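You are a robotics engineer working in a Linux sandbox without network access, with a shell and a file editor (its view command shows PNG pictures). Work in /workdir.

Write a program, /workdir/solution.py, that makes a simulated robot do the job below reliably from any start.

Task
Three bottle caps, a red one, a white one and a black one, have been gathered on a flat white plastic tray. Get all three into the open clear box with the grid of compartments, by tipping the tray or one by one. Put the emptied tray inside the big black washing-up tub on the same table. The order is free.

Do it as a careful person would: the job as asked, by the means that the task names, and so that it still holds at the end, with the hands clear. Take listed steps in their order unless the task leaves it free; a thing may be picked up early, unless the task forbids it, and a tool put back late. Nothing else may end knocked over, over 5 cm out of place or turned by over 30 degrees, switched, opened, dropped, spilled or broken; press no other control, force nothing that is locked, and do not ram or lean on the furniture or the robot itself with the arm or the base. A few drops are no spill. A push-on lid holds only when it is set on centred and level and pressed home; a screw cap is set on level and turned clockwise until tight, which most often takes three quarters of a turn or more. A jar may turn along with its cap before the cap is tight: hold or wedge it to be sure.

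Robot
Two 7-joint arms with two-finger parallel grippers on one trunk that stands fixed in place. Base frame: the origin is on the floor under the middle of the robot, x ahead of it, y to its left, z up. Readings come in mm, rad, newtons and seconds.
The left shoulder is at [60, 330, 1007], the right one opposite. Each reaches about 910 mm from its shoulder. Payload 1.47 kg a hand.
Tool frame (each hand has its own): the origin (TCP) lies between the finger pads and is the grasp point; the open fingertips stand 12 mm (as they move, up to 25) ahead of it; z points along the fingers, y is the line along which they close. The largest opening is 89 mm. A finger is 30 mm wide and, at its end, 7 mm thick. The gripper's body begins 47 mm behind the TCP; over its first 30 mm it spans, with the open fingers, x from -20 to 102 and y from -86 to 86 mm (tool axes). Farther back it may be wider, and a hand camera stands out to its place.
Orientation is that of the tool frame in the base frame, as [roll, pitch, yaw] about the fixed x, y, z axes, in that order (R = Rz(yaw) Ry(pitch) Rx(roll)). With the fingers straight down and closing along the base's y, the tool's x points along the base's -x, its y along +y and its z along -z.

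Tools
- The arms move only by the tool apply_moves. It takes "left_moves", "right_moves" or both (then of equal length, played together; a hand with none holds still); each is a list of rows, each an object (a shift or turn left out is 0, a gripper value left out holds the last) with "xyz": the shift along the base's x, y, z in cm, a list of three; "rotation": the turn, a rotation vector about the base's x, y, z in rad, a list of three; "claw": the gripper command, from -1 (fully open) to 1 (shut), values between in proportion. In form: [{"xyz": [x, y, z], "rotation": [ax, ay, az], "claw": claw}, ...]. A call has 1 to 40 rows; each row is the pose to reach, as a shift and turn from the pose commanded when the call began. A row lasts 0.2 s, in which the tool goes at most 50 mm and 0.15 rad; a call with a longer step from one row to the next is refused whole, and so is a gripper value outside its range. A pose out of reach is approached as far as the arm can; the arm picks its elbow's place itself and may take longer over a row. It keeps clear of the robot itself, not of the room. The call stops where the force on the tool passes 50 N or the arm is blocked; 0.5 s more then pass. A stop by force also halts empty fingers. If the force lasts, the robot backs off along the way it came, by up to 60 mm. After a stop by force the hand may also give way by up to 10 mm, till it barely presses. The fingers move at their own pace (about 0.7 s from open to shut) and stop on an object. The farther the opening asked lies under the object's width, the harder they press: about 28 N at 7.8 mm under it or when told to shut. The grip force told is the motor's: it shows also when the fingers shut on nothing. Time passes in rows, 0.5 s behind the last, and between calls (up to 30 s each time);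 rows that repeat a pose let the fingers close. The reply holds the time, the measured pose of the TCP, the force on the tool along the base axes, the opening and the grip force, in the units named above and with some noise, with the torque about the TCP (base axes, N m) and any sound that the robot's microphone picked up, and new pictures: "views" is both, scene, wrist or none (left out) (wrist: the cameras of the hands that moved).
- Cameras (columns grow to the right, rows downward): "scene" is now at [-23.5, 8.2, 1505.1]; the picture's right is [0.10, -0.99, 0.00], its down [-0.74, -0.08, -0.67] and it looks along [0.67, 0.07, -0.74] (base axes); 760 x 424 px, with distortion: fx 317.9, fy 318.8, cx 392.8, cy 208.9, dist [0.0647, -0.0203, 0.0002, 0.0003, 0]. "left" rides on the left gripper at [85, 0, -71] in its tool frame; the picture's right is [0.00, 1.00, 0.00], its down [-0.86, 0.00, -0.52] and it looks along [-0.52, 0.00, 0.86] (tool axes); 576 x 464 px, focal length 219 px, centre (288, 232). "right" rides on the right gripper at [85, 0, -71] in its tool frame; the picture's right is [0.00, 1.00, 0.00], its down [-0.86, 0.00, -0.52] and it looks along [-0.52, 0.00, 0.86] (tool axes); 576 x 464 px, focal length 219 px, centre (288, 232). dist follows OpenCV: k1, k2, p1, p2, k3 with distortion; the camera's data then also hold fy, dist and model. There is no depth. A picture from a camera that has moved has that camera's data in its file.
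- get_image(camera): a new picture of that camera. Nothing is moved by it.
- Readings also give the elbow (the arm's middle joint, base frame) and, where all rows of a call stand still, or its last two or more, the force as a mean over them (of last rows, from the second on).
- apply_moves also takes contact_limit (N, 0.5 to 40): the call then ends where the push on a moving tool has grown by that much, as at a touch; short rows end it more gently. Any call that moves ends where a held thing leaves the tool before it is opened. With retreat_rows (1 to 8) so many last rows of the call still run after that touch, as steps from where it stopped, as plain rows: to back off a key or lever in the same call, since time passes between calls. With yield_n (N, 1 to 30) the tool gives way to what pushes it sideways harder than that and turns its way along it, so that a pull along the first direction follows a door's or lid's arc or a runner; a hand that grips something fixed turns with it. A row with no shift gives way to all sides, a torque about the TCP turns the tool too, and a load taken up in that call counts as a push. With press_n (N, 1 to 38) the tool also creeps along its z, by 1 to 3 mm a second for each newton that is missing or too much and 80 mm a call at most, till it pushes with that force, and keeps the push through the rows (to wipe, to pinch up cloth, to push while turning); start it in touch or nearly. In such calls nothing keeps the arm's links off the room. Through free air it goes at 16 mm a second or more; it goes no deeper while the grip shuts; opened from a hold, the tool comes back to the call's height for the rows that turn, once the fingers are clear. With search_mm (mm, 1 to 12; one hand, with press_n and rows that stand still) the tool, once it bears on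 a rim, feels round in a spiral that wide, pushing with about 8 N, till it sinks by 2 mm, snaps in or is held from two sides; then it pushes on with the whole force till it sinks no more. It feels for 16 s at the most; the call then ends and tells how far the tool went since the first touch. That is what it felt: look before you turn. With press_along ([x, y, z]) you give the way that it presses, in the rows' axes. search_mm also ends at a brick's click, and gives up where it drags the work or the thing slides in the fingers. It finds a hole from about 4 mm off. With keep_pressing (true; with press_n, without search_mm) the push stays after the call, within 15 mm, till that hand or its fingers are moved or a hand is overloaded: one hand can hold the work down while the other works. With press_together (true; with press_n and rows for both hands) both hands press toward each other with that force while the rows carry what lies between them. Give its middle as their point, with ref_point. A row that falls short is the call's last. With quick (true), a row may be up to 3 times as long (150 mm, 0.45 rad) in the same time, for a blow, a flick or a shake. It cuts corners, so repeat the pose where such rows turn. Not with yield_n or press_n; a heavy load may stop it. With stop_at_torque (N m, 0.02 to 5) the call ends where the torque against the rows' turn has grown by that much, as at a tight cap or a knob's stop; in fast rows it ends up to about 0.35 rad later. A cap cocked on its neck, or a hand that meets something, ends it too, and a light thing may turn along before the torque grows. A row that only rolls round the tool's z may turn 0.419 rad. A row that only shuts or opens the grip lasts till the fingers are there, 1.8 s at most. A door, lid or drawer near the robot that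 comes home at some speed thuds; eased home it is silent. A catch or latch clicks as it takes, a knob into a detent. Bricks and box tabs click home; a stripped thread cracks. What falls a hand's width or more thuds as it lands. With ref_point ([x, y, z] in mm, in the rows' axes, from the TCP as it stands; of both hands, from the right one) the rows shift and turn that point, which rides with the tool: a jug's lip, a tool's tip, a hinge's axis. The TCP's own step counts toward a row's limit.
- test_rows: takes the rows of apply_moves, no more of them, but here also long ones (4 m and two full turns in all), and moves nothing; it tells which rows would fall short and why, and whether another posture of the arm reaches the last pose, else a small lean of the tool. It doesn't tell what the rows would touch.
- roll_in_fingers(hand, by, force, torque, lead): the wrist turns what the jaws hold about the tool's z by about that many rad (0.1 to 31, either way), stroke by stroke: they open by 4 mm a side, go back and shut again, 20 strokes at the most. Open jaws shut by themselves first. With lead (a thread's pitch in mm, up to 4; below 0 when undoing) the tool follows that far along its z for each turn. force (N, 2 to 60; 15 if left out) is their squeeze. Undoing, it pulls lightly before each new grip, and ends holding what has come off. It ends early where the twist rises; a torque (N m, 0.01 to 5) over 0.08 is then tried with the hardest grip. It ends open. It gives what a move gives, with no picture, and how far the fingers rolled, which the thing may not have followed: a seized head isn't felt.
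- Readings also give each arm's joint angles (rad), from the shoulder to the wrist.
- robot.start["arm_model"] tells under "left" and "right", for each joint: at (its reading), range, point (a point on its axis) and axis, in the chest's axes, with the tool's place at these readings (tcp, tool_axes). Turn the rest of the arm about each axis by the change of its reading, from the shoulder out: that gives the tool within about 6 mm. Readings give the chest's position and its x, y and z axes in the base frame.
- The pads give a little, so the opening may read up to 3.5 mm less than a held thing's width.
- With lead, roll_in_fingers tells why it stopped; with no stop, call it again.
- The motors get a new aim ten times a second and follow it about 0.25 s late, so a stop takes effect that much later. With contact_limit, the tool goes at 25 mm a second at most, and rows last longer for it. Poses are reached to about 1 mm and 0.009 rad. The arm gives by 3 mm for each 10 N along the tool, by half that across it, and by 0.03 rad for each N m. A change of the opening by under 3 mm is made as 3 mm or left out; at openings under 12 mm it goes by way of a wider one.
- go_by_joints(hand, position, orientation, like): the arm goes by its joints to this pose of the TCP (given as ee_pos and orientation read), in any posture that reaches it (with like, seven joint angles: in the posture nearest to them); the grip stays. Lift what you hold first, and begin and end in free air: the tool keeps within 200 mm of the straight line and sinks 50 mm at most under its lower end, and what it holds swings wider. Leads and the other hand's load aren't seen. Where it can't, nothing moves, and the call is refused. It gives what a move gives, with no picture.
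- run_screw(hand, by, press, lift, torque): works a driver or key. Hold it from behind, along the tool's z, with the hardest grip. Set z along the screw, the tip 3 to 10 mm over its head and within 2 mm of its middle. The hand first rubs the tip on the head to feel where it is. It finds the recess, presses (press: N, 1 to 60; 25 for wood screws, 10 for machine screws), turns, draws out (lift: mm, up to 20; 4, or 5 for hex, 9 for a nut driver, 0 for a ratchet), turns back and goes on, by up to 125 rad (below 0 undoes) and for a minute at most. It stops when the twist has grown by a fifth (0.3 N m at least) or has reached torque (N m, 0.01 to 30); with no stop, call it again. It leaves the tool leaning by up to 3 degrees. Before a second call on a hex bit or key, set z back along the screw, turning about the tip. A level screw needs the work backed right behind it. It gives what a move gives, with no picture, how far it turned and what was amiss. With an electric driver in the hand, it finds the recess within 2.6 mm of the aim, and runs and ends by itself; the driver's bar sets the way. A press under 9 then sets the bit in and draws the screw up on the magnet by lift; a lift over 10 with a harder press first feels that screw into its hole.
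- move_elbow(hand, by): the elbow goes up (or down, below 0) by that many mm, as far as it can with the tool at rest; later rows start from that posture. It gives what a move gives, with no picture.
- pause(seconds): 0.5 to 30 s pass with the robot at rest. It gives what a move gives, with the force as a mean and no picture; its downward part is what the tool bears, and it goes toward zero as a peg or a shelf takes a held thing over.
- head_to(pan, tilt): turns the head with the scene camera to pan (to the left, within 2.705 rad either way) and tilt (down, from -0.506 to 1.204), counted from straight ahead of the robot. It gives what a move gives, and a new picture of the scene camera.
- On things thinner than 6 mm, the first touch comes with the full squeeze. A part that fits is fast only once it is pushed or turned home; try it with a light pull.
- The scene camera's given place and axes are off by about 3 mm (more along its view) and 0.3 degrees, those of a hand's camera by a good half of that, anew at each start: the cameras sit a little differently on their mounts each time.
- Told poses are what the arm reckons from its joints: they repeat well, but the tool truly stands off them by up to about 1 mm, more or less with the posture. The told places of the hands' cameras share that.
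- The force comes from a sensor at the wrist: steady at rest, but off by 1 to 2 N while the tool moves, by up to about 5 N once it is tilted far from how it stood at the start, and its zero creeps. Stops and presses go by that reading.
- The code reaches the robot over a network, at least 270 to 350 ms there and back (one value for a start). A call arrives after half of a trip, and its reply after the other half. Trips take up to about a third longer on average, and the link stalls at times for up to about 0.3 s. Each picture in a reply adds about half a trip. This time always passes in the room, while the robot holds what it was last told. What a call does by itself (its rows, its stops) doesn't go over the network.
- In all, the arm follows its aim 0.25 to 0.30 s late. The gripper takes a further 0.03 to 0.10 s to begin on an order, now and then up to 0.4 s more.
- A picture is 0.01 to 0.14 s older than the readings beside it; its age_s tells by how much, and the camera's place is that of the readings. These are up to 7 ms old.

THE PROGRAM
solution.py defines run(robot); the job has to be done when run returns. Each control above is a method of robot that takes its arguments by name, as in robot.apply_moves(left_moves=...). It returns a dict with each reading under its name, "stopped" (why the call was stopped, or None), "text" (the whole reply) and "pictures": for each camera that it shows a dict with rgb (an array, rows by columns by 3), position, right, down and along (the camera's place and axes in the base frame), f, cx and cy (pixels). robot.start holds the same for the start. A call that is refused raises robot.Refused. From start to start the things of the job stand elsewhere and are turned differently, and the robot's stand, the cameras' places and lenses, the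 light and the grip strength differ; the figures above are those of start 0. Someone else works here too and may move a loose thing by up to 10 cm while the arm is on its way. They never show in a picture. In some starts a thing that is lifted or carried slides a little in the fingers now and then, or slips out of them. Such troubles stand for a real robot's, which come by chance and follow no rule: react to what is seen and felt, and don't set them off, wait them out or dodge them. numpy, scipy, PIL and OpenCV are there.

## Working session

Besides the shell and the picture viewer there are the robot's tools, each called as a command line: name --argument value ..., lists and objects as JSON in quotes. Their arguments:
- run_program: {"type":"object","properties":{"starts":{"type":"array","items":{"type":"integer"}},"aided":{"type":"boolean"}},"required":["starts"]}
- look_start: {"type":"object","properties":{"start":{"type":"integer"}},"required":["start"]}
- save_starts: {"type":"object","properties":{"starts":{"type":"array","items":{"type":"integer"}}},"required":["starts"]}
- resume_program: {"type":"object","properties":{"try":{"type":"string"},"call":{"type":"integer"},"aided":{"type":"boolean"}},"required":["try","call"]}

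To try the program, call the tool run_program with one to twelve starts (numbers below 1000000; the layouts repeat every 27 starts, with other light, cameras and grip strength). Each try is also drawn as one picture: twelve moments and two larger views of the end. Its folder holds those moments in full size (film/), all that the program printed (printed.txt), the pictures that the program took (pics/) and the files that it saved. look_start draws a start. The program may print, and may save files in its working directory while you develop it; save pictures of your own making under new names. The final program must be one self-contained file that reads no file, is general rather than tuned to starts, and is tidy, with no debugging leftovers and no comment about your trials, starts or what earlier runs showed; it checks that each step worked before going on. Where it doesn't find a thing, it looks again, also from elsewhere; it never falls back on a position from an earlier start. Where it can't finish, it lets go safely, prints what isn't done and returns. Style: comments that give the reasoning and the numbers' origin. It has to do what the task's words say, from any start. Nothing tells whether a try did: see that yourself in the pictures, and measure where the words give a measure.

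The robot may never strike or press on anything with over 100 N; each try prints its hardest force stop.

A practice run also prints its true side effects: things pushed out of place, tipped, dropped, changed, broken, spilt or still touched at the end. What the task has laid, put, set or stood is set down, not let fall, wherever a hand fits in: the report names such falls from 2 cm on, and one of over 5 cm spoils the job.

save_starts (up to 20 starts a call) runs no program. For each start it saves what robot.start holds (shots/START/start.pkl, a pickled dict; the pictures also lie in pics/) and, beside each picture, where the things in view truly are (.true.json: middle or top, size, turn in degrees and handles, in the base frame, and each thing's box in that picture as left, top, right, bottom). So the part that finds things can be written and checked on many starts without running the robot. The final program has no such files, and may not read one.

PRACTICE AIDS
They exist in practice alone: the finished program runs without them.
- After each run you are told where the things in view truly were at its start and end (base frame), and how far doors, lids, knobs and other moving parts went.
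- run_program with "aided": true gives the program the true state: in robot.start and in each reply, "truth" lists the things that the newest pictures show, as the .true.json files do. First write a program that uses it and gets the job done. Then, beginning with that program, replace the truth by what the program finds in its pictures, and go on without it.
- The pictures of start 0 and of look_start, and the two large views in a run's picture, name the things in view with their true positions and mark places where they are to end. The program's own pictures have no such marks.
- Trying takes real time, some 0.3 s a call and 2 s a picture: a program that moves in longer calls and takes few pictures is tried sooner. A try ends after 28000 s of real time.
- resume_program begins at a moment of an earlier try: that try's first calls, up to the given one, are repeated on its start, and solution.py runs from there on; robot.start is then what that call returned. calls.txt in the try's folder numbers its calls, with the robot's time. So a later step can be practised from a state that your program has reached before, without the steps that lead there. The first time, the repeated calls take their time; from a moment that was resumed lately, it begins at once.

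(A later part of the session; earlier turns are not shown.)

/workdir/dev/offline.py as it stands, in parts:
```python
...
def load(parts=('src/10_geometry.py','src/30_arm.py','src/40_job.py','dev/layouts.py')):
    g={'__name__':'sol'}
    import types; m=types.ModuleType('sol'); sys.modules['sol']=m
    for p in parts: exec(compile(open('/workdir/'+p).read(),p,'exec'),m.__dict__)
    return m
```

run_program --starts '[22,4,26,7,1,2,11,14]' --aided true

```text
start 22: the program ran to its end; ended at 262 s after 124 calls; force stops 0; side effects: none; picture: runs/011_start22/film.png
truly, at the start (base frame, mm): bottle lid middle [720.0, -475.0, 902.0], turned 84.0 degrees; screw box middle [784.0, -144.0, 899.0], turned 155.0 degrees; small lid middle [631.0, -445.0, 900.0], turned 121.0 degrees; bottle cap middle [700.0, -420.0, 902.0], turned -90.0 degrees; box lid middle [660.0, -420.0, 886.0], turned -90.0 degrees; screw box latch middle [745.0, -227.0, 1085.0], turned to 62.0 degrees (shut 0.0, open 100.0); screw box lid middle [746.0, -226.0, 991.0], turned to 96.0 degrees (shut 0.0, open 100.0); washing-up tub middle [708.0, 187.0, 947.0], turned -91.0 degrees
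truly, at the end (base frame, mm): bottle lid middle [791.0, -120.0, 898.0], turned 124.0 degrees; screw box middle [782.0, -144.0, 899.0], turned 155.0 degrees; small lid middle [743.0, -83.0, 894.0], turned 133.0 degrees; bottle cap middle [687.0, -141.0, 900.0], turned -120.0 degrees; box lid middle [706.0, 219.0, 890.0], turned 0.0 degrees; wash tub top [709.0, 189.0, 884.0], turned -91.0 degrees; jar lid middle [605.0, 606.0, 928.0], turned -90.0 degrees
truly, parts that move: screw box latch turns from 0 (shut) to 100 (open) degrees: 62 at the start, 62 to 62 on the way, 62 at the end; screw box lid turns from 0 (shut) to 100 (open) degrees: 96 at the start, 96 to 96.1 on the way, 96.1 at the end; left stove knob turns from 0 (shut) to 160 (open) degrees: 0 at the start, 0 to 0 on the way, 0 at the end; igniter button slides from 0 (shut) to 5 (open) mm: -0 at the start, -0 to -0 on the way, -0 at the end; right stove knob turns from 0 (shut) to 160 (open) degrees: 0 at the start, 0 to 0 on the way, 0 at the end; left wind shield turns from 0 (shut) to 100 (open) degrees: 92 at the start, 92 to 92 on the way, 92 at the end
   cap white {'name': 'small lid', 'centre': [743.0, -83.0, 894.0], 'size': [46.0, 46.0, 16.0], 'yaw': 133.0, 'tilt': 7, 'foot_top_z': [883.0, 906.0]} cell 2 [-8. -2.]
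   cap red {'name': 'bottle lid', 'centre': [791.0, -120.0, 898.0], 'size': [42.0, 42.0, 20.0], 'yaw': 124.0, 'tilt': 13, 'foot_top_z': [883.0, 914.0]} cell 1 [ 2. 10.]
   cap black {'name': 'bottle cap', 'centre': [687.0, -141.0, 900.0], 'size': [32.0, 32.0, 20.0], 'yaw': -120.0, 'tilt': 90, 'foot_top_z': [878.0, 922.0]} cell 5 [17.  1.]
{'name': 'box lid', 'centre': [706.0, 219.0, 890.0], 'size': [184.0, 204.0, 12.0], 'yaw': 0.0, 'tilt': 0, 'foot_top_z': [884.0, 896.0]}
done
cpu 35

start 4: the program ran to its end; ended at 259 s after 130 calls; force stops 0; side effects: none; picture: runs/011_start4/film.png
truly, at the start (base frame, mm): bottle lid middle [593.0, -149.0, 902.0], turned 2.0 degrees; screw box middle [652.0, 37.0, 899.0], turned 120.0 degrees; small lid middle [664.0, -292.0, 900.0], turned 103.0 degrees; bottle cap middle [650.0, -220.0, 902.0], turned -90.0 degrees; box lid middle [610.0, -220.0, 886.0], turned -90.0 degrees; wash tub top [658.0, 387.0, 884.0], turned -91.0 degrees; screw box latch middle [572.0, -9.0, 1085.0], turned to 62.0 degrees (shut 0.0, open 100.0); screw box lid middle [574.0, -8.0, 991.0], turned to 96.0 degrees (shut 0.0, open 100.0)
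truly, at the end (base frame, mm): bottle lid middle [650.0, 109.0, 898.0], turned -4.0 degrees; screw box middle [652.0, 37.0, 899.0], turned 120.0 degrees; small lid middle [705.0, -8.0, 896.0], turned 124.0 degrees; bottle cap middle [672.0, 63.0, 896.0], turned -13.0 degrees; box lid middle [656.0, 419.0, 890.0], turned 0.0 degrees; wash tub top [660.0, 389.0, 884.0], turned -91.0 degrees
truly, parts that move: screw box latch turns from 0 (shut) to 100 (open) degrees: 62 at the start, 62 to 62 on the way, 62 at the end; screw box lid turns from 0 (shut) to 100 (open) degrees: 96 at the start, 96 to 96 on the way, 96 at the end; left stove knob turns from 0 (shut) to 160 (open) degrees: 0 at the start, 0 to 0 on the way, 0 at the end; right stove knob turns from 0 (shut) to 160 (open) degrees: 0 at the start, 0 to 0 on the way, 0 at the end; left wind shield turns from 0 (shut) to 100 (open) degrees: 92 at the start, 92 to 92 on the way, 92 at the end
   cap white {'name': 'small lid', 'centre': [705.0, -8.0, 896.0], 'size': [46.0, 46.0, 16.0], 'yaw': 124.0, 'tilt': 12, 'foot_top_z': [882.0, 911.0]} cell 0 [ 5. 13.]
missed the red cap; trying again
   cap red {'name': 'bottle lid', 'centre': [650.0, 109.0, 898.0], 'size': [42.0, 42.0, 20.0], 'yaw': -4.0, 'tilt': 13, 'foot_top_z': [882.0, 915.0]} cell 2 [-7.  2.]
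   cap black {'name': 'bottle cap', 'centre': [672.0, 63.0, 896.0], 'size': [32.0, 32.0, 20.0], 'yaw': -13.0, 'tilt': 9, 'foot_top_z': [883.0, 909.0]} cell 1 [13.  6.]
{'name': 'box lid', 'centre': [656.0, 419.0, 890.0], 'size': [184.0, 204.0, 12.0], 'yaw': 0.0, 'tilt': 0, 'foot_top_z': [884.0, 896.0]}
done
cpu 22

start 26: the program ran to its end; ended at 267 s after 124 calls; force stops 0; side effects: none; picture: runs/011_start26/film.png
truly, at the start (base frame, mm): bottle lid middle [588.0, -294.0, 902.0], turned -142.0 degrees; screw box middle [740.0, -72.0, 899.0], turned 156.0 degrees; small lid middle [597.0, -376.0, 900.0], turned -53.0 degrees; bottle cap middle [700.0, -320.0, 902.0], turned -90.0 degrees; box lid middle [660.0, -320.0, 886.0], turned -90.0 degrees; screw box latch middle [703.0, -156.0, 1085.0], turned to 62.0 degrees (shut 0.0, open 100.0)
truly, at the end (base frame, mm): bottle lid middle [752.0, -41.0, 898.0], turned -164.0 degrees; screw box middle [740.0, -70.0, 899.0], turned 156.0 degrees; small lid middle [701.0, -7.0, 895.0], turned -12.0 degrees; bottle cap middle [828.0, -67.0, 896.0], turned -81.0 degrees; box lid middle [705.0, 317.0, 890.0], turned 0.0 degrees; wash tub top [708.0, 287.0, 884.0], turned -91.0 degrees
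truly, parts that move: screw box latch turns from 0 (shut) to 100 (open) degrees: 62 at the start, 62 to 62 on the way, 62 at the end; screw box lid turns from 0 (shut) to 100 (open) degrees: 96 at the start, 96 to 96.1 on the way, 96.1 at the end; left stove knob turns from 0 (shut) to 160 (open) degrees: 0 at the start, 0 to 0 on the way, 0 at the end; igniter button slides from 0 (shut) to 5 (open) mm: -0 at the start, -0 to -0 on the way, -0 at the end; right stove knob turns from 0 (shut) to 160 (open) degrees: 0 at the start, 0 to 0 on the way, 0 at the end
   cap white {'name': 'small lid', 'centre': [701.0, -8.0, 895.0], 'size': [46.0, 46.0, 16.0], 'yaw': -13.0, 'tilt': 7, 'foot_top_z': [884.0, 906.0]} cell 2 [-9. -7.]
   cap red {'name': 'bottle lid', 'centre': [752.0, -41.0, 898.0], 'size': [42.0, 42.0, 20.0], 'yaw': -164.0, 'tilt': 11, 'foot_top_z': [883.0, 912.0]} cell 1 [1. 2.]
   cap black {'name': 'bottle cap', 'centre': [828.0, -67.0, 896.0], 'size': [32.0, 32.0, 20.0], 'yaw': -81.0, 'tilt': 7, 'foot_top_z': [883.0, 908.0]} cell 0 [-9. -3.]
{'name': 'box lid', 'centre': [705.0, 317.0, 890.0], 'size': [184.0, 204.0, 12.0], 'yaw': 0.0, 'tilt': 0, 'foot_top_z': [884.0, 896.0]}
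done
cpu 29

start 7: the program ran to its end; ended at 259 s after 133 calls; force stops 0; side effects: none; picture: runs/011_start7/film.png
truly, at the start (base frame, mm): bottle lid middle [728.0, -214.0, 902.0], turned 2.0 degrees; screw box middle [787.0, -13.0, 899.0], turned -149.0 degrees; small lid middle [740.0, -336.0, 900.0], turned -169.0 degrees; bottle cap middle [700.0, -270.0, 902.0], turned -90.0 degrees; box lid middle [660.0, -270.0, 886.0], turned -90.0 degrees
truly, at the end (base frame, mm): bottle lid middle [768.0, 19.0, 895.0], turned -5.0 degrees; screw box middle [786.0, -12.0, 899.0], turned -150.0 degrees; small lid middle [711.0, -12.0, 895.0], turned -141.0 degrees; bottle cap middle [741.0, -85.0, 894.0], turned 84.0 degrees; box lid middle [707.0, 369.0, 890.0], turned 1.0 degrees; wash tub top [710.0, 339.0, 884.0], turned -91.0 degrees
truly, parts that move: screw box latch turns from 0 (shut) to 100 (open) degrees: 62 at the start, 62 to 62 on the way, 62 at the end; screw box lid turns from 0 (shut) to 100 (open) degrees: 96 at the start, 96 to 96.1 on the way, 96.1 at the end; left stove knob turns from 0 (shut) to 160 (open) degrees: 0 at the start, 0 to 0 on the way, 0 at the end; igniter button slides from 0 (shut) to 5 (open) mm: -0 at the start, -0 to -0 on the way, -0 at the end; right stove knob turns from 0 (shut) to 160 (open) degrees: 0 at the start, 0 to 0 on the way, 0 at the end
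   cap white {'name': 'small lid', 'centre': [711.0, -12.0, 895.0], 'size': [46.0, 46.0, 16.0], 'yaw': -141.0, 'tilt': 7, 'foot_top_z': [883.0, 906.0]} cell 2 [-6. -4.]
   cap red {'name': 'bottle lid', 'centre': [768.0, 19.0, 895.0], 'size': [42.0, 42.0, 20.0], 'yaw': -5.0, 'tilt': 3, 'foot_top_z': [884.0, 906.0]} cell 1 [0. 0.]
the right hand did not get there (stopped in row 4 (right hand): the held thing left the tool; the commanded pose is now the measured one); trying again
   cap black {'name': 'bottle cap', 'centre': [660.0, -202.0, 902.0], 'size': [32.0, 32.0, 20.0], 'yaw': 165.0, 'tilt': 180, 'foot_top_z': [892.0, 912.0]} cell 5 [134.  66.]
   cap black {'name': 'bottle cap', 'centre': [741.0, -85.0, 894.0], 'size': [32.0, 32.0, 20.0], 'yaw': 84.0, 'tilt': 180, 'foot_top_z': [884.0, 904.0]} cell 5 [5. 5.]
{'name': 'box lid', 'centre': [707.0, 369.0, 890.0], 'size': [184.0, 204.0, 12.0], 'yaw': 1.0, 'tilt': 0, 'foot_top_z': [884.0, 896.0]}
done
cpu 14

start 1: the program ran to its end; ended at 209 s after 106 calls; force stops 0; side effects: none; picture: runs/011_start1/film.png
truly, at the start (base frame, mm): bottle lid middle [556.0, -192.0, 902.0], turned -88.0 degrees; screw box middle [620.0, 44.0, 899.0], turned 51.0 degrees; small lid middle [540.0, -283.0, 900.0], turned 91.0 degrees; bottle cap middle [650.0, -220.0, 902.0], turned -90.0 degrees; box lid middle [610.0, -220.0, 886.0], turned -90.0 degrees; wash tub top [658.0, 387.0, 884.0], turned -91.0 degrees; screw box latch middle [549.0, 102.0, 1085.0], turned to 62.0 degrees (shut 0.0, open 100.0); screw box lid middle [550.0, 101.0, 991.0], turned to 96.0 degrees (shut 0.0, open 100.0)
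truly, at the end (base frame, mm): bottle lid middle [649.0, 22.0, 895.0], turned -62.0 degrees; screw box middle [620.0, 43.0, 899.0], turned 51.0 degrees; small lid middle [606.0, -28.0, 897.0], turned 128.0 degrees; bottle cap middle [695.0, 87.0, 896.0], turned -61.0 degrees; box lid middle [655.0, 418.0, 890.0], turned 0.0 degrees; wash tub top [659.0, 388.0, 884.0], turned -91.0 degrees
truly, parts that move: screw box latch turns from 0 (shut) to 100 (open) degrees: 62 at the start, 62 to 62 on the way, 62 at the end; screw box lid turns from 0 (shut) to 100 (open) degrees: 96 at the start, 96 to 96.1 on the way, 96.1 at the end; left stove knob turns from 0 (shut) to 160 (open) degrees: 0 at the start, 0 to 0 on the way, 0 at the end; igniter button slides from 0 (shut) to 5 (open) mm: -0 at the start, -0 to -0 on the way, -0 at the end; right stove knob turns from 0 (shut) to 160 (open) degrees: 0 at the start, 0 to 0 on the way, 0 at the end
   cap white {'name': 'small lid', 'centre': [606.0, -28.0, 897.0], 'size': [46.0, 46.0, 16.0], 'yaw': 128.0, 'tilt': 12, 'foot_top_z': [883.0, 910.0]} cell 0 [6. 2.]
   cap red {'name': 'bottle lid', 'centre': [649.0, 22.0, 895.0], 'size': [42.0, 42.0, 20.0], 'yaw': -62.0, 'tilt': 2, 'foot_top_z': [884.0, 906.0]} cell 1 [2. 0.]
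   cap black {'name': 'bottle cap', 'centre': [695.0, 87.0, 896.0], 'size': [32.0, 32.0, 20.0], 'yaw': -61.0, 'tilt': 6, 'foot_top_z': [883.0, 908.0]} cell 2 [11.  5.]
{'name': 'box lid', 'centre': [655.0, 418.0, 890.0], 'size': [184.0, 204.0, 12.0], 'yaw': 0.0, 'tilt': 0, 'foot_top_z': [884.0, 896.0]}
done
cpu 9

start 2: the program ran to its end; ended at 216 s after 106 calls; force stops 0; side effects: none; picture: runs/011_start2/film.png
truly, at the start (base frame, mm): bottle lid middle [543.0, -222.0, 902.0], turned -81.0 degrees; screw box middle [655.0, -4.0, 899.0], turned -89.0 degrees; small lid middle [593.0, -345.0, 900.0], turned 88.0 degrees; bottle cap middle [650.0, -270.0, 902.0], turned -90.0 degrees; box lid middle [610.0, -270.0, 886.0], turned -90.0 degrees; wash tub top [658.0, 337.0, 884.0], turned -91.0 degrees; screw box latch middle [747.0, -2.0, 1085.0], turned to 62.0 degrees (shut 0.0, open 100.0); screw box lid middle [745.0, -2.0, 991.0], turned to 96.0 degrees (shut 0.0, open 100.0); washing-up tub middle [658.0, 337.0, 947.0], turned -91.0 degrees
truly, at the end (base frame, mm): bottle lid middle [613.0, -70.0, 898.0], turned -3.0 degrees; screw box middle [651.0, -5.0, 899.0], turned -89.0 degrees; small lid middle [616.0, -6.0, 892.0], turned 176.0 degrees; bottle cap middle [616.0, 57.0, 896.0], turned -172.0 degrees; box lid middle [655.0, 368.0, 890.0], turned 0.0 degrees; wash tub top [659.0, 338.0, 884.0], turned -91.0 degrees
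truly, parts that move: screw box latch turns from 0 (shut) to 100 (open) degrees: 62 at the start, 62 to 62 on the way, 62 at the end; screw box lid turns from 0 (shut) to 100 (open) degrees: 96 at the start, 96 to 96.3 on the way, 96.3 at the end; left stove knob turns from 0 (shut) to 160 (open) degrees: 0 at the start, 0 to 0 on the way, 0 at the end; igniter button slides from 0 (shut) to 5 (open) mm: -0 at the start, -0 to -0 on the way, -0 at the end; right stove knob turns from 0 (shut) to 160 (open) degrees: 0 at the start, 0 to 0 on the way, 0 at the end
   cap white {'name': 'small lid', 'centre': [618.0, -6.0, 892.0], 'size': [46.0, 46.0, 16.0], 'yaw': 177.0, 'tilt': 0, 'foot_top_z': [884.0, 900.0]} cell 1 [ 1. -1.]
   cap red {'name': 'bottle lid', 'centre': [613.0, -70.0, 898.0], 'size': [42.0, 42.0, 20.0], 'yaw': -3.0, 'tilt': 13, 'foot_top_z': [883.0, 914.0]} cell 2 [-5. -4.]
   cap black {'name': 'bottle cap', 'centre': [616.0, 57.0, 896.0], 'size': [32.0, 32.0, 20.0], 'yaw': -172.0, 'tilt': 9, 'foot_top_z': [883.0, 910.0]} cell 0 [8. 2.]
{'name': 'box lid', 'centre': [655.0, 368.0, 890.0], 'size': [184.0, 204.0, 12.0], 'yaw': 0.0, 'tilt': 0, 'foot_top_z': [884.0, 896.0]}
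done
cpu 9

start 11: the program ran to its end; ended at 238 s after 118 calls; force stops 0; side effects: none; picture: runs/011_start11/film.png
truly, at the start (base frame, mm): bottle lid middle [508.0, -363.0, 902.0], turned 55.0 degrees; screw box middle [674.0, -194.0, 899.0], turned 98.0 degrees; small lid middle [569.0, -481.0, 900.0], turned 22.0 degrees; bottle cap middle [600.0, -420.0, 902.0], turned -90.0 degrees; box lid middle [560.0, -420.0, 886.0], turned -90.0 degrees; wash tub top [608.0, 187.0, 884.0], turned -91.0 degrees; screw box latch middle [583.0, -206.0, 1085.0], turned to 62.0 degrees (shut 0.0, open 100.0); screw box lid middle [585.0, -206.0, 991.0], turned to 96.0 degrees (shut 0.0, open 100.0); washing-up tub middle [608.0, 187.0, 947.0], turned -91.0 degrees
truly, at the end (base frame, mm): bottle lid middle [709.0, -188.0, 895.0], turned 77.0 degrees; screw box middle [674.0, -194.0, 899.0], turned 98.0 degrees; small lid middle [713.0, -259.0, 893.0], turned 21.0 degrees; bottle cap middle [704.0, -116.0, 898.0], turned -77.0 degrees; box lid middle [609.0, 224.0, 890.0], turned -1.0 degrees; wash tub top [613.0, 195.0, 884.0], turned -92.0 degrees; jar lid middle [505.0, 606.0, 928.0], turned -90.0 degrees; glass jar middle [555.0, 534.0, 928.0], turned -77.0 degrees; short jar middle [539.0, 606.0, 927.0], turned -90.0 degrees; drinking glass middle [534.0, 668.0, 938.0], turned -95.0 degrees; small jar middle [599.0, 463.0, 936.0], turned -80.0 degrees; jar spatula middle [573.0, 438.0, 898.0], turned -66.0 degrees; screw box latch middle [583.0, -206.0, 1085.0], turned to 62.0 degrees (shut 0.0, open 100.0)
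truly, parts that move: screw box latch turns from 0 (shut) to 100 (open) degrees: 62 at the start, 62 to 62 on the way, 62 at the end; screw box lid turns from 0 (shut) to 100 (open) degrees: 96 at the start, 96 to 96 on the way, 96 at the end; left stove knob turns from 0 (shut) to 160 (open) degrees: 0 at the start, 0 to 0 on the way, 0 at the end; igniter button slides from 0 (shut) to 5 (open) mm: -0 at the start, -0 to -0 on the way, -0 at the end; right stove knob turns from 0 (shut) to 160 (open) degrees: 0 at the start, 0 to 0 on the way, 0 at the end; left wind shield turns from 0 (shut) to 100 (open) degrees: 92 at the start, 92 to 92 on the way, 92 at the end
   cap white {'name': 'small lid', 'centre': [713.0, -260.0, 893.0], 'size': [46.0, 46.0, 16.0], 'yaw': 21.0, 'tilt': 3, 'foot_top_z': [884.0, 903.0]} cell 0 [-0.  7.]
   cap red {'name': 'bottle lid', 'centre': [709.0, -188.0, 895.0], 'size': [42.0, 42.0, 20.0], 'yaw': 77.0, 'tilt': 2, 'foot_top_z': [884.0, 905.0]} cell 1 [1. 1.]
   cap black {'name': 'bottle cap', 'centre': [704.0, -116.0, 898.0], 'size': [32.0, 32.0, 20.0], 'yaw': -77.0, 'tilt': 17, 'foot_top_z': [882.0, 914.0]} cell 2 [ 3. -5.]
{'name': 'box lid', 'centre': [609.0, 224.0, 890.0], 'size': [184.0, 204.0, 12.0], 'yaw': -1.0, 'tilt': 0, 'foot_top_z': [884.0, 896.0]}
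done
cpu 15

start 14: the program ran to its end; ended at 245 s after 122 calls; force stops 0; side effects: none; picture: runs/011_start14/film.png
truly, at the start (base frame, mm): bottle lid middle [679.0, -248.0, 902.0], turned 121.0 degrees; screw box middle [677.0, -64.0, 899.0], turned -155.0 degrees; small lid middle [656.0, -387.0, 900.0], turned 109.0 degrees; bottle cap middle [700.0, -320.0, 902.0], turned -90.0 degrees; box lid middle [660.0, -320.0, 886.0], turned -90.0 degrees; screw box latch middle [716.0, -147.0, 1085.0], turned to 62.0 degrees (shut 0.0, open 100.0)
truly, at the end (base frame, mm): bottle lid middle [591.0, -69.0, 896.0], turned 172.0 degrees; screw box middle [677.0, -64.0, 899.0], turned -155.0 degrees; small lid middle [663.0, -32.0, 894.0], turned 132.0 degrees; bottle cap middle [731.0, -3.0, 897.0], turned -71.0 degrees; box lid middle [705.0, 318.0, 890.0], turned 0.0 degrees; wash tub top [709.0, 288.0, 884.0], turned -91.0 degrees
truly, parts that move: screw box latch turns from 0 (shut) to 100 (open) degrees: 62 at the start, 62 to 62 on the way, 62 at the end; screw box lid turns from 0 (shut) to 100 (open) degrees: 96 at the start, 96 to 96.1 on the way, 96.1 at the end; left stove knob turns from 0 (shut) to 160 (open) degrees: 0 at the start, 0 to 0 on the way, 0 at the end; igniter button slides from 0 (shut) to 5 (open) mm: -0 at the start, -0 to -0 on the way, -0 at the end; right stove knob turns from 0 (shut) to 160 (open) degrees: 0 at the start, 0 to 0 on the way, 0 at the end
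   cap white {'name': 'small lid', 'centre': [663.0, -32.0, 894.0], 'size': [46.0, 46.0, 16.0], 'yaw': 132.0, 'tilt': 5, 'foot_top_z': [883.0, 904.0]} cell 1 [-1.  1.]
   cap red {'name': 'bottle lid', 'centre': [591.0, -69.0, 896.0], 'size': [42.0, 42.0, 20.0], 'yaw': 172.0, 'tilt': 7, 'foot_top_z': [883.0, 910.0]} cell 2 [10.  4.]
   cap black {'name': 'bottle cap', 'centre': [731.0, -3.0, 897.0], 'size': [32.0, 32.0, 20.0], 'yaw': -71.0, 'tilt': 11, 'foot_top_z': [884.0, 910.0]} cell 0 [-4.  4.]
{'name': 'box lid', 'centre': [705.0, 318.0, 890.0], 'size': [184.0, 204.0, 12.0], 'yaw': 0.0, 'tilt': 0, 'foot_top_z': [884.0, 896.0]}
done
cpu 19
```

```bash
cd /workdir; sed -n 24,62p runs/011_start4/log.txt | cut -c1-200; echo; grep -n -B8 -A8 "left the tool" runs/011_start7/log.txt | cut -c1-220; python3 - <<'EOF'
import pickle,glob,numpy as np
for d in sorted(glob.glob('runs/011_*')):
    L=pickle.load(open(d+'/log.pkl','rb'))
    last={}
    for e in L:
        for n,t in e['truth'].items():
            if n in('bottle lid','small lid','bottle cap','screw box','box lid') and n in e['fresh']:
                c=np.array(t['centre'])
                if n in last and np.linalg.norm(c-last[n])>6 and 'put_cap' not in e['why'] and 'lay_tray' not in e['why']: print(d,e['n'],e['why'][:2],n,last[n],c)
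                last[n]=c
EOF
```

```text
27 move<travel<take_cap 55.9 r [685.8, -89.6, 1095.1] [0.0, 0.5, 0.4, 1.2, 0.1, 1.2, -0.7] 49.7 0.2 [-0.1, -0.4, 1.0]  
28 move<travel<take_cap 57.6 r [681.4, -163.6, 1069.7] [-0.1, 0.4, 0.3, 1.4, 0.1, 1.1, -0.7] 49.7 0.1 [0.0, -0.2, 0.7]  
29 move<travel<take_cap 59.7 r [610.5, -205.4, 1016.6] [-0.1, 0.0, 0.3, 2.0, 0.1, 0.8, -0.3] 49.7 0.0 [0.2, -0.6, 0.5]  
30 move<travel<take_cap 61.4 r [586.6, -149.1, 979.0] [0.1, 0.1, 0.3, 2.0, -0.1, 0.8, 0.3] 49.7 0.0 [0.5, -0.8, -0.1]  
31 fingers<travel<take_cap 62.9 r [586.8, -148.7, 979.2] [0.1, 0.1, 0.3, 2.0, -0.1, 0.8, 0.3] 63.6 0.0 [0.2, -0.7, 0.1]  
32 picture right take_cap<move_cap
33 move<take_cap<move_cap 65.2 r [586.7, -150.9, 947.4] [0.1, 0.1, 0.3, 2.0, -0.1, 0.7, 0.3] 63.6 0.0 [0.5, -0.7, -0.2]  
34 move<take_cap<move_cap 67.5 r [587.0, -149.6, 921.2] [0.1, 0.2, 0.3, 2.1, -0.2, 0.6, 0.3] 63.6 0.0 [0.4, -0.9, 0.0]  
35 fingers<take_cap<move_cap 69.2 r [586.8, -149.7, 921.2] [0.1, 0.2, 0.3, 2.1, -0.2, 0.6, 0.3] 35.6 0.1 [0.2, -0.9, 0.0]  
36 fingers<take_cap<move_cap 70.9 r [586.8, -149.6, 921.2] [0.1, 0.2, 0.3, 2.1, -0.2, 0.6, 0.3] 0.0 23.1 [0.1, -0.9, 0.0]  
37 fingers<take_cap<move_cap 72.8 r [586.8, -149.7, 921.2] [0.1, 0.2, 0.3, 2.1, -0.2, 0.6, 0.3] 64.0 0.0 [0.1, -0.8, 0.1]  
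38 back_off<move_cap 74.5 r [586.8, -148.8, 946.3] [0.1, 0.1, 0.3, 2.0, -0.2, 0.7, 0.3] 64.0 0.0 [0.4, -0.6, -0.1]  
40 move<travel<take_cap 78.9 r [586.8, -150.0, 978.9] [0.1, 0.1, 0.3, 2.0, -0.1, 0.8, 0.3] 64.0 0.1 [0.4, -0.8, -0.2]  
41 picture right take_cap<move_cap
43 move<travel<take_cap 81.5 r [583.6, -241.6, 979.5] [-0.0, 0.0, 0.2, 2.1, -0.0, 0.8, 0.1] 64.0 0.1 [0.3, -0.8, 0.1]  
44 picture right take_cap<move_cap
45 move<take_cap<move_cap 83.7 r [583.9, -242.3, 947.3] [-0.0, 0.0, 0.2, 2.1, -0.0, 0.7, 0.1] 64.0 0.1 [0.3, -0.5, 0.0]  
46 move<take_cap<move_cap 86.0 r [583.9, -241.9, 920.7] [-0.0, 0.1, 0.2, 2.2, -0.1, 0.6, 0.1] 64.0 0.0 [0.3, -0.8, 0.0]  
47 fingers<take_cap<move_cap 88.3 r [583.9, -241.8, 920.9] [-0.0, 0.1, 0.2, 2.2, -0.1, 0.6, 0.1] 40.4 16.6 [0.4, -0.7, -0.1]  
48 move<take_cap<move_cap 90.2 r [583.9, -241.7, 979.9] [-0.0, 0.0, 0.2, 2.1, -0.0, 0.8, 0.1] 40.4 17.1 [0.3, -0.6, -0.1]  
50 move<travel<put_cap 97.3 r [661.8, -172.8, 1088.0] [0.1, 0.2, 0.2, 1.6, -0.1, 0.9, 0.4] 40.4 16.8 [0.3, -0.9, -0.4]  
51 move<travel<put_cap 100.1 r [665.3, 0.4, 1115.0] [0.3, 0.5, 0.3, 1.2, -0.3, 1.1, 0.6] 40.4 16.8 [0.0, -1.3, 0.0]  
52 move<travel<put_cap 102.0 r [678.7, 64.8, 1086.3] [0.4, 0.6, 0.3, 1.1, -0.5, 1.0, 0.6] 40.4 16.8 [0.3, -1.2, -0.5]  
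53 move<travel<put_cap 104.3 r [641.9, 114.8, 975.0] [0.5, 0.8, 0.3, 1.0, -0.4, 1.2, 0.6] 40.0 16.2 [0.3, -0.7, 0.0]  
54 picture right put_cap<move_cap
55 move<put_cap<move_cap 106.1 r [642.2, 114.3, 974.5] [0.5, 0.8, 0.3, 0.9, -0.4, 1.2, 0.6] 40.0 15.9 [0.1, -0.9, 0.0]  
56 feel<put_cap<move_cap 108.8 r [642.6, 114.2, 952.5] [0.5, 0.8, 0.4, 1.0, -0.4, 1.1, 0.6] 40.0 15.9 [0.3, -0.8, 0.1]  
57 fingers<put_cap<move_cap 110.3 r [642.6, 114.2, 952.7] [0.5, 0.8, 0.4, 1.0, -0.4, 1.1, 0.6] 45.6 0.0 [0.1, -0.7, 0.1]  
58 move<put_cap<move_cap 112.0 r [641.2, 114.4, 974.7] [0.5, 0.8, 0.4, 0.9, -0.4, 1.2, 0.6] 45.6 0.0 [0.2, -0.9, 0.0]  
59 picture right put_cap<move_cap
61 move<travel<take_cap 117.0 r [606.4, 84.0, 1055.8] [0.5, 0.7, 0.4, 0.9, -0.3, 1.4, 0.4] 45.6 0.1 [-0.1, -0.3, 0.4]  
62 move<travel<take_cap 118.7 r [651.5, 15.4, 1095.5] [0.3, 0.4, 0.4, 1.3, -0.4, 1.1, 0.5] 45.6 0.0 [-0.2, -0.5, -0.4]  
63 move<travel<take_cap 120.8 r [681.2, -151.4, 1080.0] [-0.0, 0.3, 0.3, 1.6, -0.1, 0.9, 0.1] 45.6 0.1 [0.1, -0.9, 0.0]  
64 move<travel<take_cap 122.5 r [660.0, -215.2, 1013.5] [-0.1, 0.1, 0.3, 1.9, -0.1, 0.6, 0.1] 45.6 0.0 [0.0, -1.0, -0.1]  
65 move<travel<take_cap 124.0 r [639.0, -221.6, 981.1] [-0.1, 0.1, 0.3, 2.1, -0.1, 0.5, 0.1] 45.6 0.1 [0.3, -1.1, 0.2]  
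66 fingers<travel<take_cap 125.5 r [639.4, -221.8, 980.6] [-0.1, 0.1, 0.3, 2.1, -0.1, 0.5, 0.1] 53.6 0.0 [0.4, -1.1, 0.0]  
67 picture right take_cap<move_cap
68 move<take_cap<move_cap 127.8 r [638.5, -221.1, 949.4] [-0.1, 0.1, 0.3, 2.1, -0.2, 0.4, 0.2] 53.6 0.0 [0.1, -1.1, -0.1]  
69 move<take_cap<move_cap 130.1 r [639.1, -221.5, 923.1] [-0.1, 0.2, 0.2, 2.1, -0.2, 0.3, 0.2] 53.6 0.1 [0.2, -1.2, -0.1]  

47-52 move<travel<take_cap 101.2 r [662.7, -53.5, 990.8] [0.2, 0.3, 0.3, 1.7, -0.1, 0.6, 0.0] 45.6 0.1 [-0.2, 0.4, 0.0]  
48-53 move<travel<take_cap 103.8 r [686.2, -277.6, 980.9] [-0.5, 0.2, 0.5, 2.0, 0.6, 0.4, -1.0] 45.6 0.1 [0.4, 0.2, -0.1]  
49-54 fingers<travel<take_cap 105.3 r [686.1, -277.1, 981.0] [-0.5, 0.2, 0.5, 2.0, 0.6, 0.4, -1.0] 53.7 0.0 [0.2, 0.3, -0.2]  
50-55 picture right take_cap<move_cap
51-56 move<take_cap<move_cap 107.6 r [686.6, -278.0, 949.0] [-0.5, 0.3, 0.6, 2.0, 0.6, 0.3, -1.0] 53.7 0.1 [0.9, 0.2, 0.2]  
52-57 move<take_cap<move_cap 109.9 r [686.6, -277.0, 922.6] [-0.5, 0.3, 0.6, 2.1, 0.6, 0.2, -1.1] 53.7 0.0 [-0.2, 1.2, -0.1]  
53-58 fingers<take_cap<move_cap 112.0 r [686.8, -277.4, 923.2] [-0.5, 0.3, 0.6, 2.1, 0.6, 0.2, -1.1] 31.6 20.3 [0.2, 0.1, -0.1]  
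54-59 move<take_cap<move_cap 114.1 r [686.6, -277.7, 980.3] [-0.5, 0.2, 0.5, 2.0, 0.6, 0.4, -1.0] 31.6 20.0 [0.5, 0.1, -0.2]  
55:61 move<travel<put_cap 116.8 r [694.6, -244.0, 988.4] [-0.3, 0.2, 0.4, 2.0, 0.3, 0.3, -0.4] 24.8 0.1 [0.4, 0.3, -0.6] stopped in row 4 (right hand): the held thing left the tool; the commanded pose is now the measured
56-62 back_off<move_cap 118.6 r [694.3, -243.9, 1013.7] [-0.3, 0.2, 0.4, 2.0, 0.3, 0.4, -0.4] 24.8 0.1 [0.1, 0.3, -0.2]  
57-64 move<travel<look_down_at 120.9 r [635.0, -252.6, 1027.4] [-0.1, 0.1, 0.3, 1.8, -0.0, 0.9, 0.0] 24.8 0.1 [0.1, 0.1, 0.0]  
58-65 fingers<travel<look_down_at 123.0 r [634.8, -252.1, 1027.2] [-0.1, 0.1, 0.3, 1.8, -0.0, 0.9, 0.0] 88.7 0.1 [0.2, 0.2, -0.3]  
59-66 picture right look_down_at<search_cap<move_cap
60-67 fingers<travel<take_cap 126.9 r [634.8, -252.1, 1027.3] [-0.1, 0.1, 0.3, 1.8, -0.0, 0.9, 0.0] 54.1 0.0 [0.1, 0.1, -0.1]  
61-69 move<travel<take_cap 129.7 r [647.7, -211.9, 980.6] [-0.3, 0.1, 0.4, 2.1, 0.7, 0.4, -1.1] 54.1 0.0 [0.3, 0.2, -0.2]  
62-70 picture right take_cap<move_cap
63-71 move<take_cap<move_cap 132.0 r [647.7, -210.5, 949.2] [-0.3, 0.2, 0.5, 2.1, 0.8, 0.3, -1.2] 54.1 0.0 [0.3, 0.3, -0.2]  
runs/011_start1 76 ['look_down_at', 'look_at_tray'] box lid [ 610. -220.  886.] [ 531. -220.  886.]
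runs/011_start1 104 ['look_down_at', 'move_tray'] box lid [ 656.  430. 1121.] [655. 418. 890.]
runs/011_start11 88 ['look_down_at', 'look_at_tray'] box lid [ 560. -420.  886.] [ 481. -419.  886.]
runs/011_start11 116 ['look_down_at', 'move_tray'] box lid [ 604.  227. 1124.] [609. 224. 890.]
runs/011_start14 91 ['look_down_at', 'look_at_tray'] box lid [ 660. -320.  886.] [ 582. -320.  886.]
runs/011_start14 120 ['look_down_at', 'move_tray'] box lid [ 707.  322. 1130.] [705. 318. 890.]
runs/011_start2 78 ['look_down_at', 'look_at_tray'] box lid [ 610. -270.  886.] [ 531. -270.  886.]
runs/011_start2 104 ['look_down_at', 'move_tray'] box lid [ 659.  372. 1131.] [655. 368. 890.]
runs/011_start22 11 ['take_cap', 'move_cap'] small lid [ 631. -445.  900.] [ 616. -380.  900.]
runs/011_start22 14 ['take_cap', 'move_cap'] small lid [ 616. -380.  900.] [ 612. -366.  900.]
runs/011_start22 95 ['look_down_at', 'look_at_tray'] box lid [ 660. -420.  886.] [ 582. -420.  886.]
runs/011_start22 122 ['look_down_at', 'move_tray'] box lid [ 709.  223. 1128.] [706. 219. 890.]
runs/011_start26 93 ['look_down_at', 'look_at_tray'] box lid [ 660. -320.  886.] [ 582. -320.  886.]
runs/011_start26 122 ['look_down_at', 'move_tray'] box lid [ 708.  322. 1129.] [705. 317. 890.]
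runs/011_start4 41 ['take_cap', 'move_cap'] bottle lid [ 593. -149.  902.] [ 590. -241.  902.]
runs/011_start4 101 ['look_down_at', 'look_at_tray'] box lid [ 610. -220.  886.] [ 531. -220.  886.]
runs/011_start4 128 ['look_down_at', 'move_tray'] box lid [ 659.  423. 1130.] [656. 419. 890.]
runs/011_start7 66 ['look_down_at', 'search_cap'] bottle cap [ 700. -270.  902.] [ 660. -202.  902.]
runs/011_start7 104 ['look_down_at', 'look_at_tray'] box lid [ 660. -270.  886.] [ 582. -270.  886.]
runs/011_start7 131 ['look_down_at', 'move_tray'] box lid [ 708.  377. 1124.] [707. 369. 890.]
```

```bash
cd /workdir && python3 - <<'EOF'
import pickle,glob,numpy as np
from scipy.spatial.transform import Rotation as Rot
np.set_printoptions(precision=1,suppress=True)
for d in sorted(glob.glob('runs/011_*')):
    L=pickle.load(open(d+'/log.pkl','rb'))
    for e in L:
        if 'lay_tray' in e['why'] and e['cam']=='left':
            t=e['truth']['box lid']; p=np.array(e['rd']['left_ee_pos']); R=Rot.from_euler('xyz',e['rd']['left_orientation']).as_matrix()
            print(d,e['n'],'box lid' in e['fresh'],(np.array(t['centre'])-p)@R,t['yaw'],t['tilt'],t['foot_top_z'],e['rd']['left_width'],e['rd']['left_grasp_force'],e['rd']['left_wrist_force'],e['rd']['left_ft_torque'])
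EOF
tail -22 runs/011_start11/log.txt | cut -c1-200
```

```text
runs/011_start1 88 True [-68.    1.   62.1] -90.0 0 [904.0, 918.0] 12.0 28.0 [-0.3, -0.9, -0.4] [0.04, 0.14, 0.15]
runs/011_start1 94 True [-77.5   1.2  71.6] -1.0 50 [1038.0, 1204.0] 12.0 28.0 [0.7, 0.5, -0.7] [-0.09, 0.06, 0.03]
runs/011_start11 100 True [-82.5   0.3  46.3] -91.0 0 [902.0, 916.0] 12.0 28.4 [0.5, 0.2, -0.6] [0.04, 0.1, -0.08]
runs/011_start11 106 True [-89.5   0.7  44.1] 0.0 50 [1041.0, 1208.0] 12.0 27.3 [0.0, 0.2, -1.0] [-0.04, -0.04, -0.03]
runs/011_start14 102 True [-67.9  -0.   62.1] -90.0 0 [905.0, 918.0] 12.0 27.4 [-0.2, -0.5, -1.2] [-0.07, 0.05, 0.03]
runs/011_start14 110 True [-68.6   0.   62.1] -1.0 50 [1048.0, 1213.0] 12.0 28.2 [0.0, -0.6, -0.9] [0.0, -0.02, 0.08]
runs/011_start2 89 True [-68.4   1.1  62.2] -90.0 0 [905.0, 918.0] 12.1 27.9 [0.2, -0.1, -1.0] [-0.02, 0.06, 0.01]
runs/011_start2 94 True [-68.6  -0.2  62.1] -1.0 50 [1048.0, 1213.0] 12.1 27.8 [-0.3, -0.1, -0.8] [-0.05, -0.03, -0.02]
runs/011_start22 106 True [-76.8   0.7  55.5] -89.0 0 [904.0, 916.0] 11.9 28.0 [-0.6, -0.1, -0.2] [0.09, 0.15, 0.09]
runs/011_start22 112 True [-76.3   1.   55.4] -1.0 50 [1046.0, 1211.0] 11.9 27.8 [-0.1, 0.2, -0.4] [-0.09, 0.03, -0.02]
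runs/011_start26 104 True [-68.9  -0.5  63.2] -90.0 0 [905.0, 918.0] 12.0 23.4 [-0.8, -0.7, -1.2] [-0.02, 0.05, 0.17]
runs/011_start26 112 True [-68.    0.2  62.5] -1.0 50 [1048.0, 1212.0] 12.0 23.7 [0.0, -0.3, -0.9] [-0.01, -0.02, 0.04]
runs/011_start4 113 True [-68.1  -0.2  64.3] -90.0 1 [904.0, 919.0] 12.0 28.2 [0.0, 0.0, -1.7] [-0.1, -0.01, 0.0]
runs/011_start4 118 True [-67.8   0.3  63.5] -1.0 50 [1048.0, 1212.0] 12.0 27.5 [0.0, -1.2, -1.2] [0.06, -0.04, 0.11]
runs/011_start7 115 True [-68.6   1.   63.2] -90.0 0 [903.0, 917.0] 11.9 21.1 [-1.8, 1.1, -0.2] [0.05, 0.16, 0.04]
runs/011_start7 121 True [-73.1   0.5  68.3] -1.0 50 [1042.0, 1206.0] 11.9 21.0 [1.5, -0.7, -1.3] [0.04, 0.08, 0.18]
94 move<travel<take_tray 180.6 l [349.8, -383.0, 887.5] [1.3, 0.8, -0.1, 1.6, -2.7, 0.9, 1.3] 60.1 0.2 [0.3, 0.2, 0.3]  
95 picture scene take_tray<move_tray
96 move<take_tray<move_tray 184.8 l [389.1, -433.3, 884.9] [1.3, 1.0, -0.0, 1.3, -2.6, 0.7, 1.2] 60.1 0.1 [0.4, 0.1, 0.3]  
97 fingers<take_tray<move_tray 186.7 l [388.9, -434.2, 886.1] [1.3, 1.0, -0.0, 1.3, -2.6, 0.7, 1.2] 12.0 27.6 [0.0, -0.5, 2.9]  
98 move<take_tray<move_tray 188.6 l [388.6, -433.8, 910.0] [1.3, 1.0, -0.0, 1.3, -2.6, 0.7, 1.2] 12.0 28.4 [0.5, 0.2, -0.6]  
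99 picture scene lay_tray<move_tray
100 picture left lay_tray<move_tray
102 move<travel<lay_tray 194.7 l [317.0, -198.3, 1060.7] [1.4, 0.1, 0.0, 2.3, -2.3, 1.1, 1.4] 12.0 28.2 [0.2, 0.1, -0.6]  
103 move<travel<lay_tray 197.1 l [342.8, -186.9, 1128.2] [1.4, 0.1, 0.0, 2.0, -1.6, 1.2, 0.9] 12.0 27.8 [0.2, 0.2, -0.9]  
104 move<travel<lay_tray 199.0 l [386.7, -135.1, 1193.7] [1.3, 0.0, 0.0, 1.9, -1.5, 1.3, 0.7] 12.0 27.7 [0.3, 0.3, -0.8]  
105 move<travel<lay_tray 203.4 l [623.0, 164.2, 1199.2] [1.0, -0.1, -0.5, 1.8, -1.2, 1.0, 0.7] 12.0 27.3 [0.0, 0.2, -1.0]  
106 picture left lay_tray<move_tray
107 picture scene lay_tray<move_tray
108 move<lay_tray<move_tray 211.5 l [622.3, 176.2, 1058.3] [0.9, 0.0, -0.5, 2.1, -1.4, 0.8, 1.0] 12.0 27.6 [0.1, 0.3, -0.8]  
109 feel<lay_tray<move_tray 215.0 l [623.1, 185.9, 1040.7] [0.9, 0.0, -0.5, 2.1, -1.4, 0.8, 1.1] 12.0 27.5 [-0.1, 0.4, -0.1] stopped in row 13 (left hand): the force on the tool changed by as much as 
110 lay_tray<move_tray 217.9 l [645.0, 225.0, 1052.2] [0.8, 0.0, -0.5, 2.1, -1.4, 0.7, 1.0] 88.8 0.2 [0.1, -0.4, 0.2]  
111 lay_tray<move_tray 225.9 l [616.1, 156.1, 921.5] [0.8, 0.3, -0.3, 1.9, -0.5, 0.8, 0.7] 88.8 0.1 [0.0, 0.3, -0.2]  
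112 move<lay_tray<move_tray 228.2 l [616.4, 144.7, 949.6] [0.8, 0.3, -0.3, 1.8, -0.5, 0.9, 0.7] 88.8 0.0 [-0.2, 0.1, -0.1]  
113 move<lay_tray<move_tray 230.8 l [616.7, 165.2, 1099.3] [0.7, 0.2, -0.3, 1.5, -0.4, 1.3, 0.5] 88.8 0.0 [-0.2, 0.3, -0.4]  
115 move<travel<look_down_at 233.3 l [549.0, 202.3, 1086.8] [0.7, -0.2, -0.4, 1.9, -0.1, 1.0, 0.1] 88.8 0.0 [0.2, 0.2, -0.2]  
116 picture left look_down_at<move_tray
118 move<travel 237.8 l [289.6, 489.7, 1230.7] [0.3, -0.6, -0.5, 1.7, -0.3, 2.0, 0.4] 88.8 0.1 [0.0, -0.3, -0.2]  
```

```bash
cd /workdir && cat > dev/data.py <<'EOF'
import pickle,glob,numpy as np,cv2,os
def entries(pat):
    for d in sorted(glob.glob('/workdir/runs/'+pat)):
        if not os.path.exists(d+'/log.pkl'): continue
        for e in pickle.load(open(d+'/log.pkl','rb')):
            e['run']=os.path.basename(d); e['start']=int(d.split('start')[1]); yield e
def pic(e):
    q=dict(e['pic']); q['rgb']=cv2.imdecode(q.pop('png'),1); return q
def sheet(ims,cols,path,scale=1):
    h=max(i.shape[0] for i in ims); w=max(i.shape[1] for i in ims)
    rows=-(-len(ims)//cols); S=np.zeros((rows*h,cols*w,3),np.uint8)
    for k,i in enumerate(ims): S[k//cols*h:k//cols*h+i.shape[0],k%cols*w:k%cols*w+i.shape[1]]=i
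    if scale!=1: S=cv2.resize(S,None,fx=scale,fy=scale,interpolation=cv2.INTER_AREA if scale<1 else cv2.INTER_CUBIC)
    cv2.imwrite(path,S[:,:,::-1])
def label(im,t):
    im=np.ascontiguousarray(im).copy(); cv2.putText(im,t,(4,14),0,.45,(255,255,0),1); return im
EOF
python3 - <<'EOF'
import sys; sys.path.insert(0,'dev')
from data import *
E=[e for e in entries('011_*')]
print(len(E), {k:(type(v).__name__) for k,v in E[0]['pic'].items()},{k:v for k,v in E[0]['pic'].items() if k!='png'}, {k:v for k,v in E[1]['pic'].items() if k!='png'})
ims=[label(pic(e)['rgb'],f"{e['start']} {e['n']} {e['why'][0]}") for e in E if e['cam']=='left' and e['start'] in(1,11,14)]
sheet(ims,3,'pics/left.png')
EOF
```

```text
166 {'position': 'ndarray', 'right': 'ndarray', 'down': 'ndarray', 'along': 'ndarray', 'f': 'float', 'cx': 'float', 'cy': 'float', 'fy': 'float', 'dist': 'ndarray', 'model': 'str', 'age_s': 'float', 'png': 'ndarray'} {'position': array([ -19.1,    0. , 1511.9]), 'right': array([ 3.e-04, -1.e+00,  0.e+00]), 'down': array([-6.821e-01, -2.000e-04, -7.313e-01]), 'along': array([ 7.313e-01,  2.000e-04, -6.821e-01]), 'f': 257.4, 'cx': 392.8, 'cy': 208.9, 'fy': 258.2, 'dist': array([ 0.0647, -0.0203,  0.0002,  0.0003,  0.    ]), 'model': 'radial', 'age_s': 0.093} {'position': array([ 587.2, -220.1, 1149.6]), 'right': array([ 0.0037, -1.    ,  0.0027]), 'down': array([-0.9697, -0.0029,  0.2442]), 'along': array([-0.2442, -0.0035, -0.9697]), 'f': 218.7, 'cx': 288.0, 'cy': 232.0, 'age_s': 0.083}
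```

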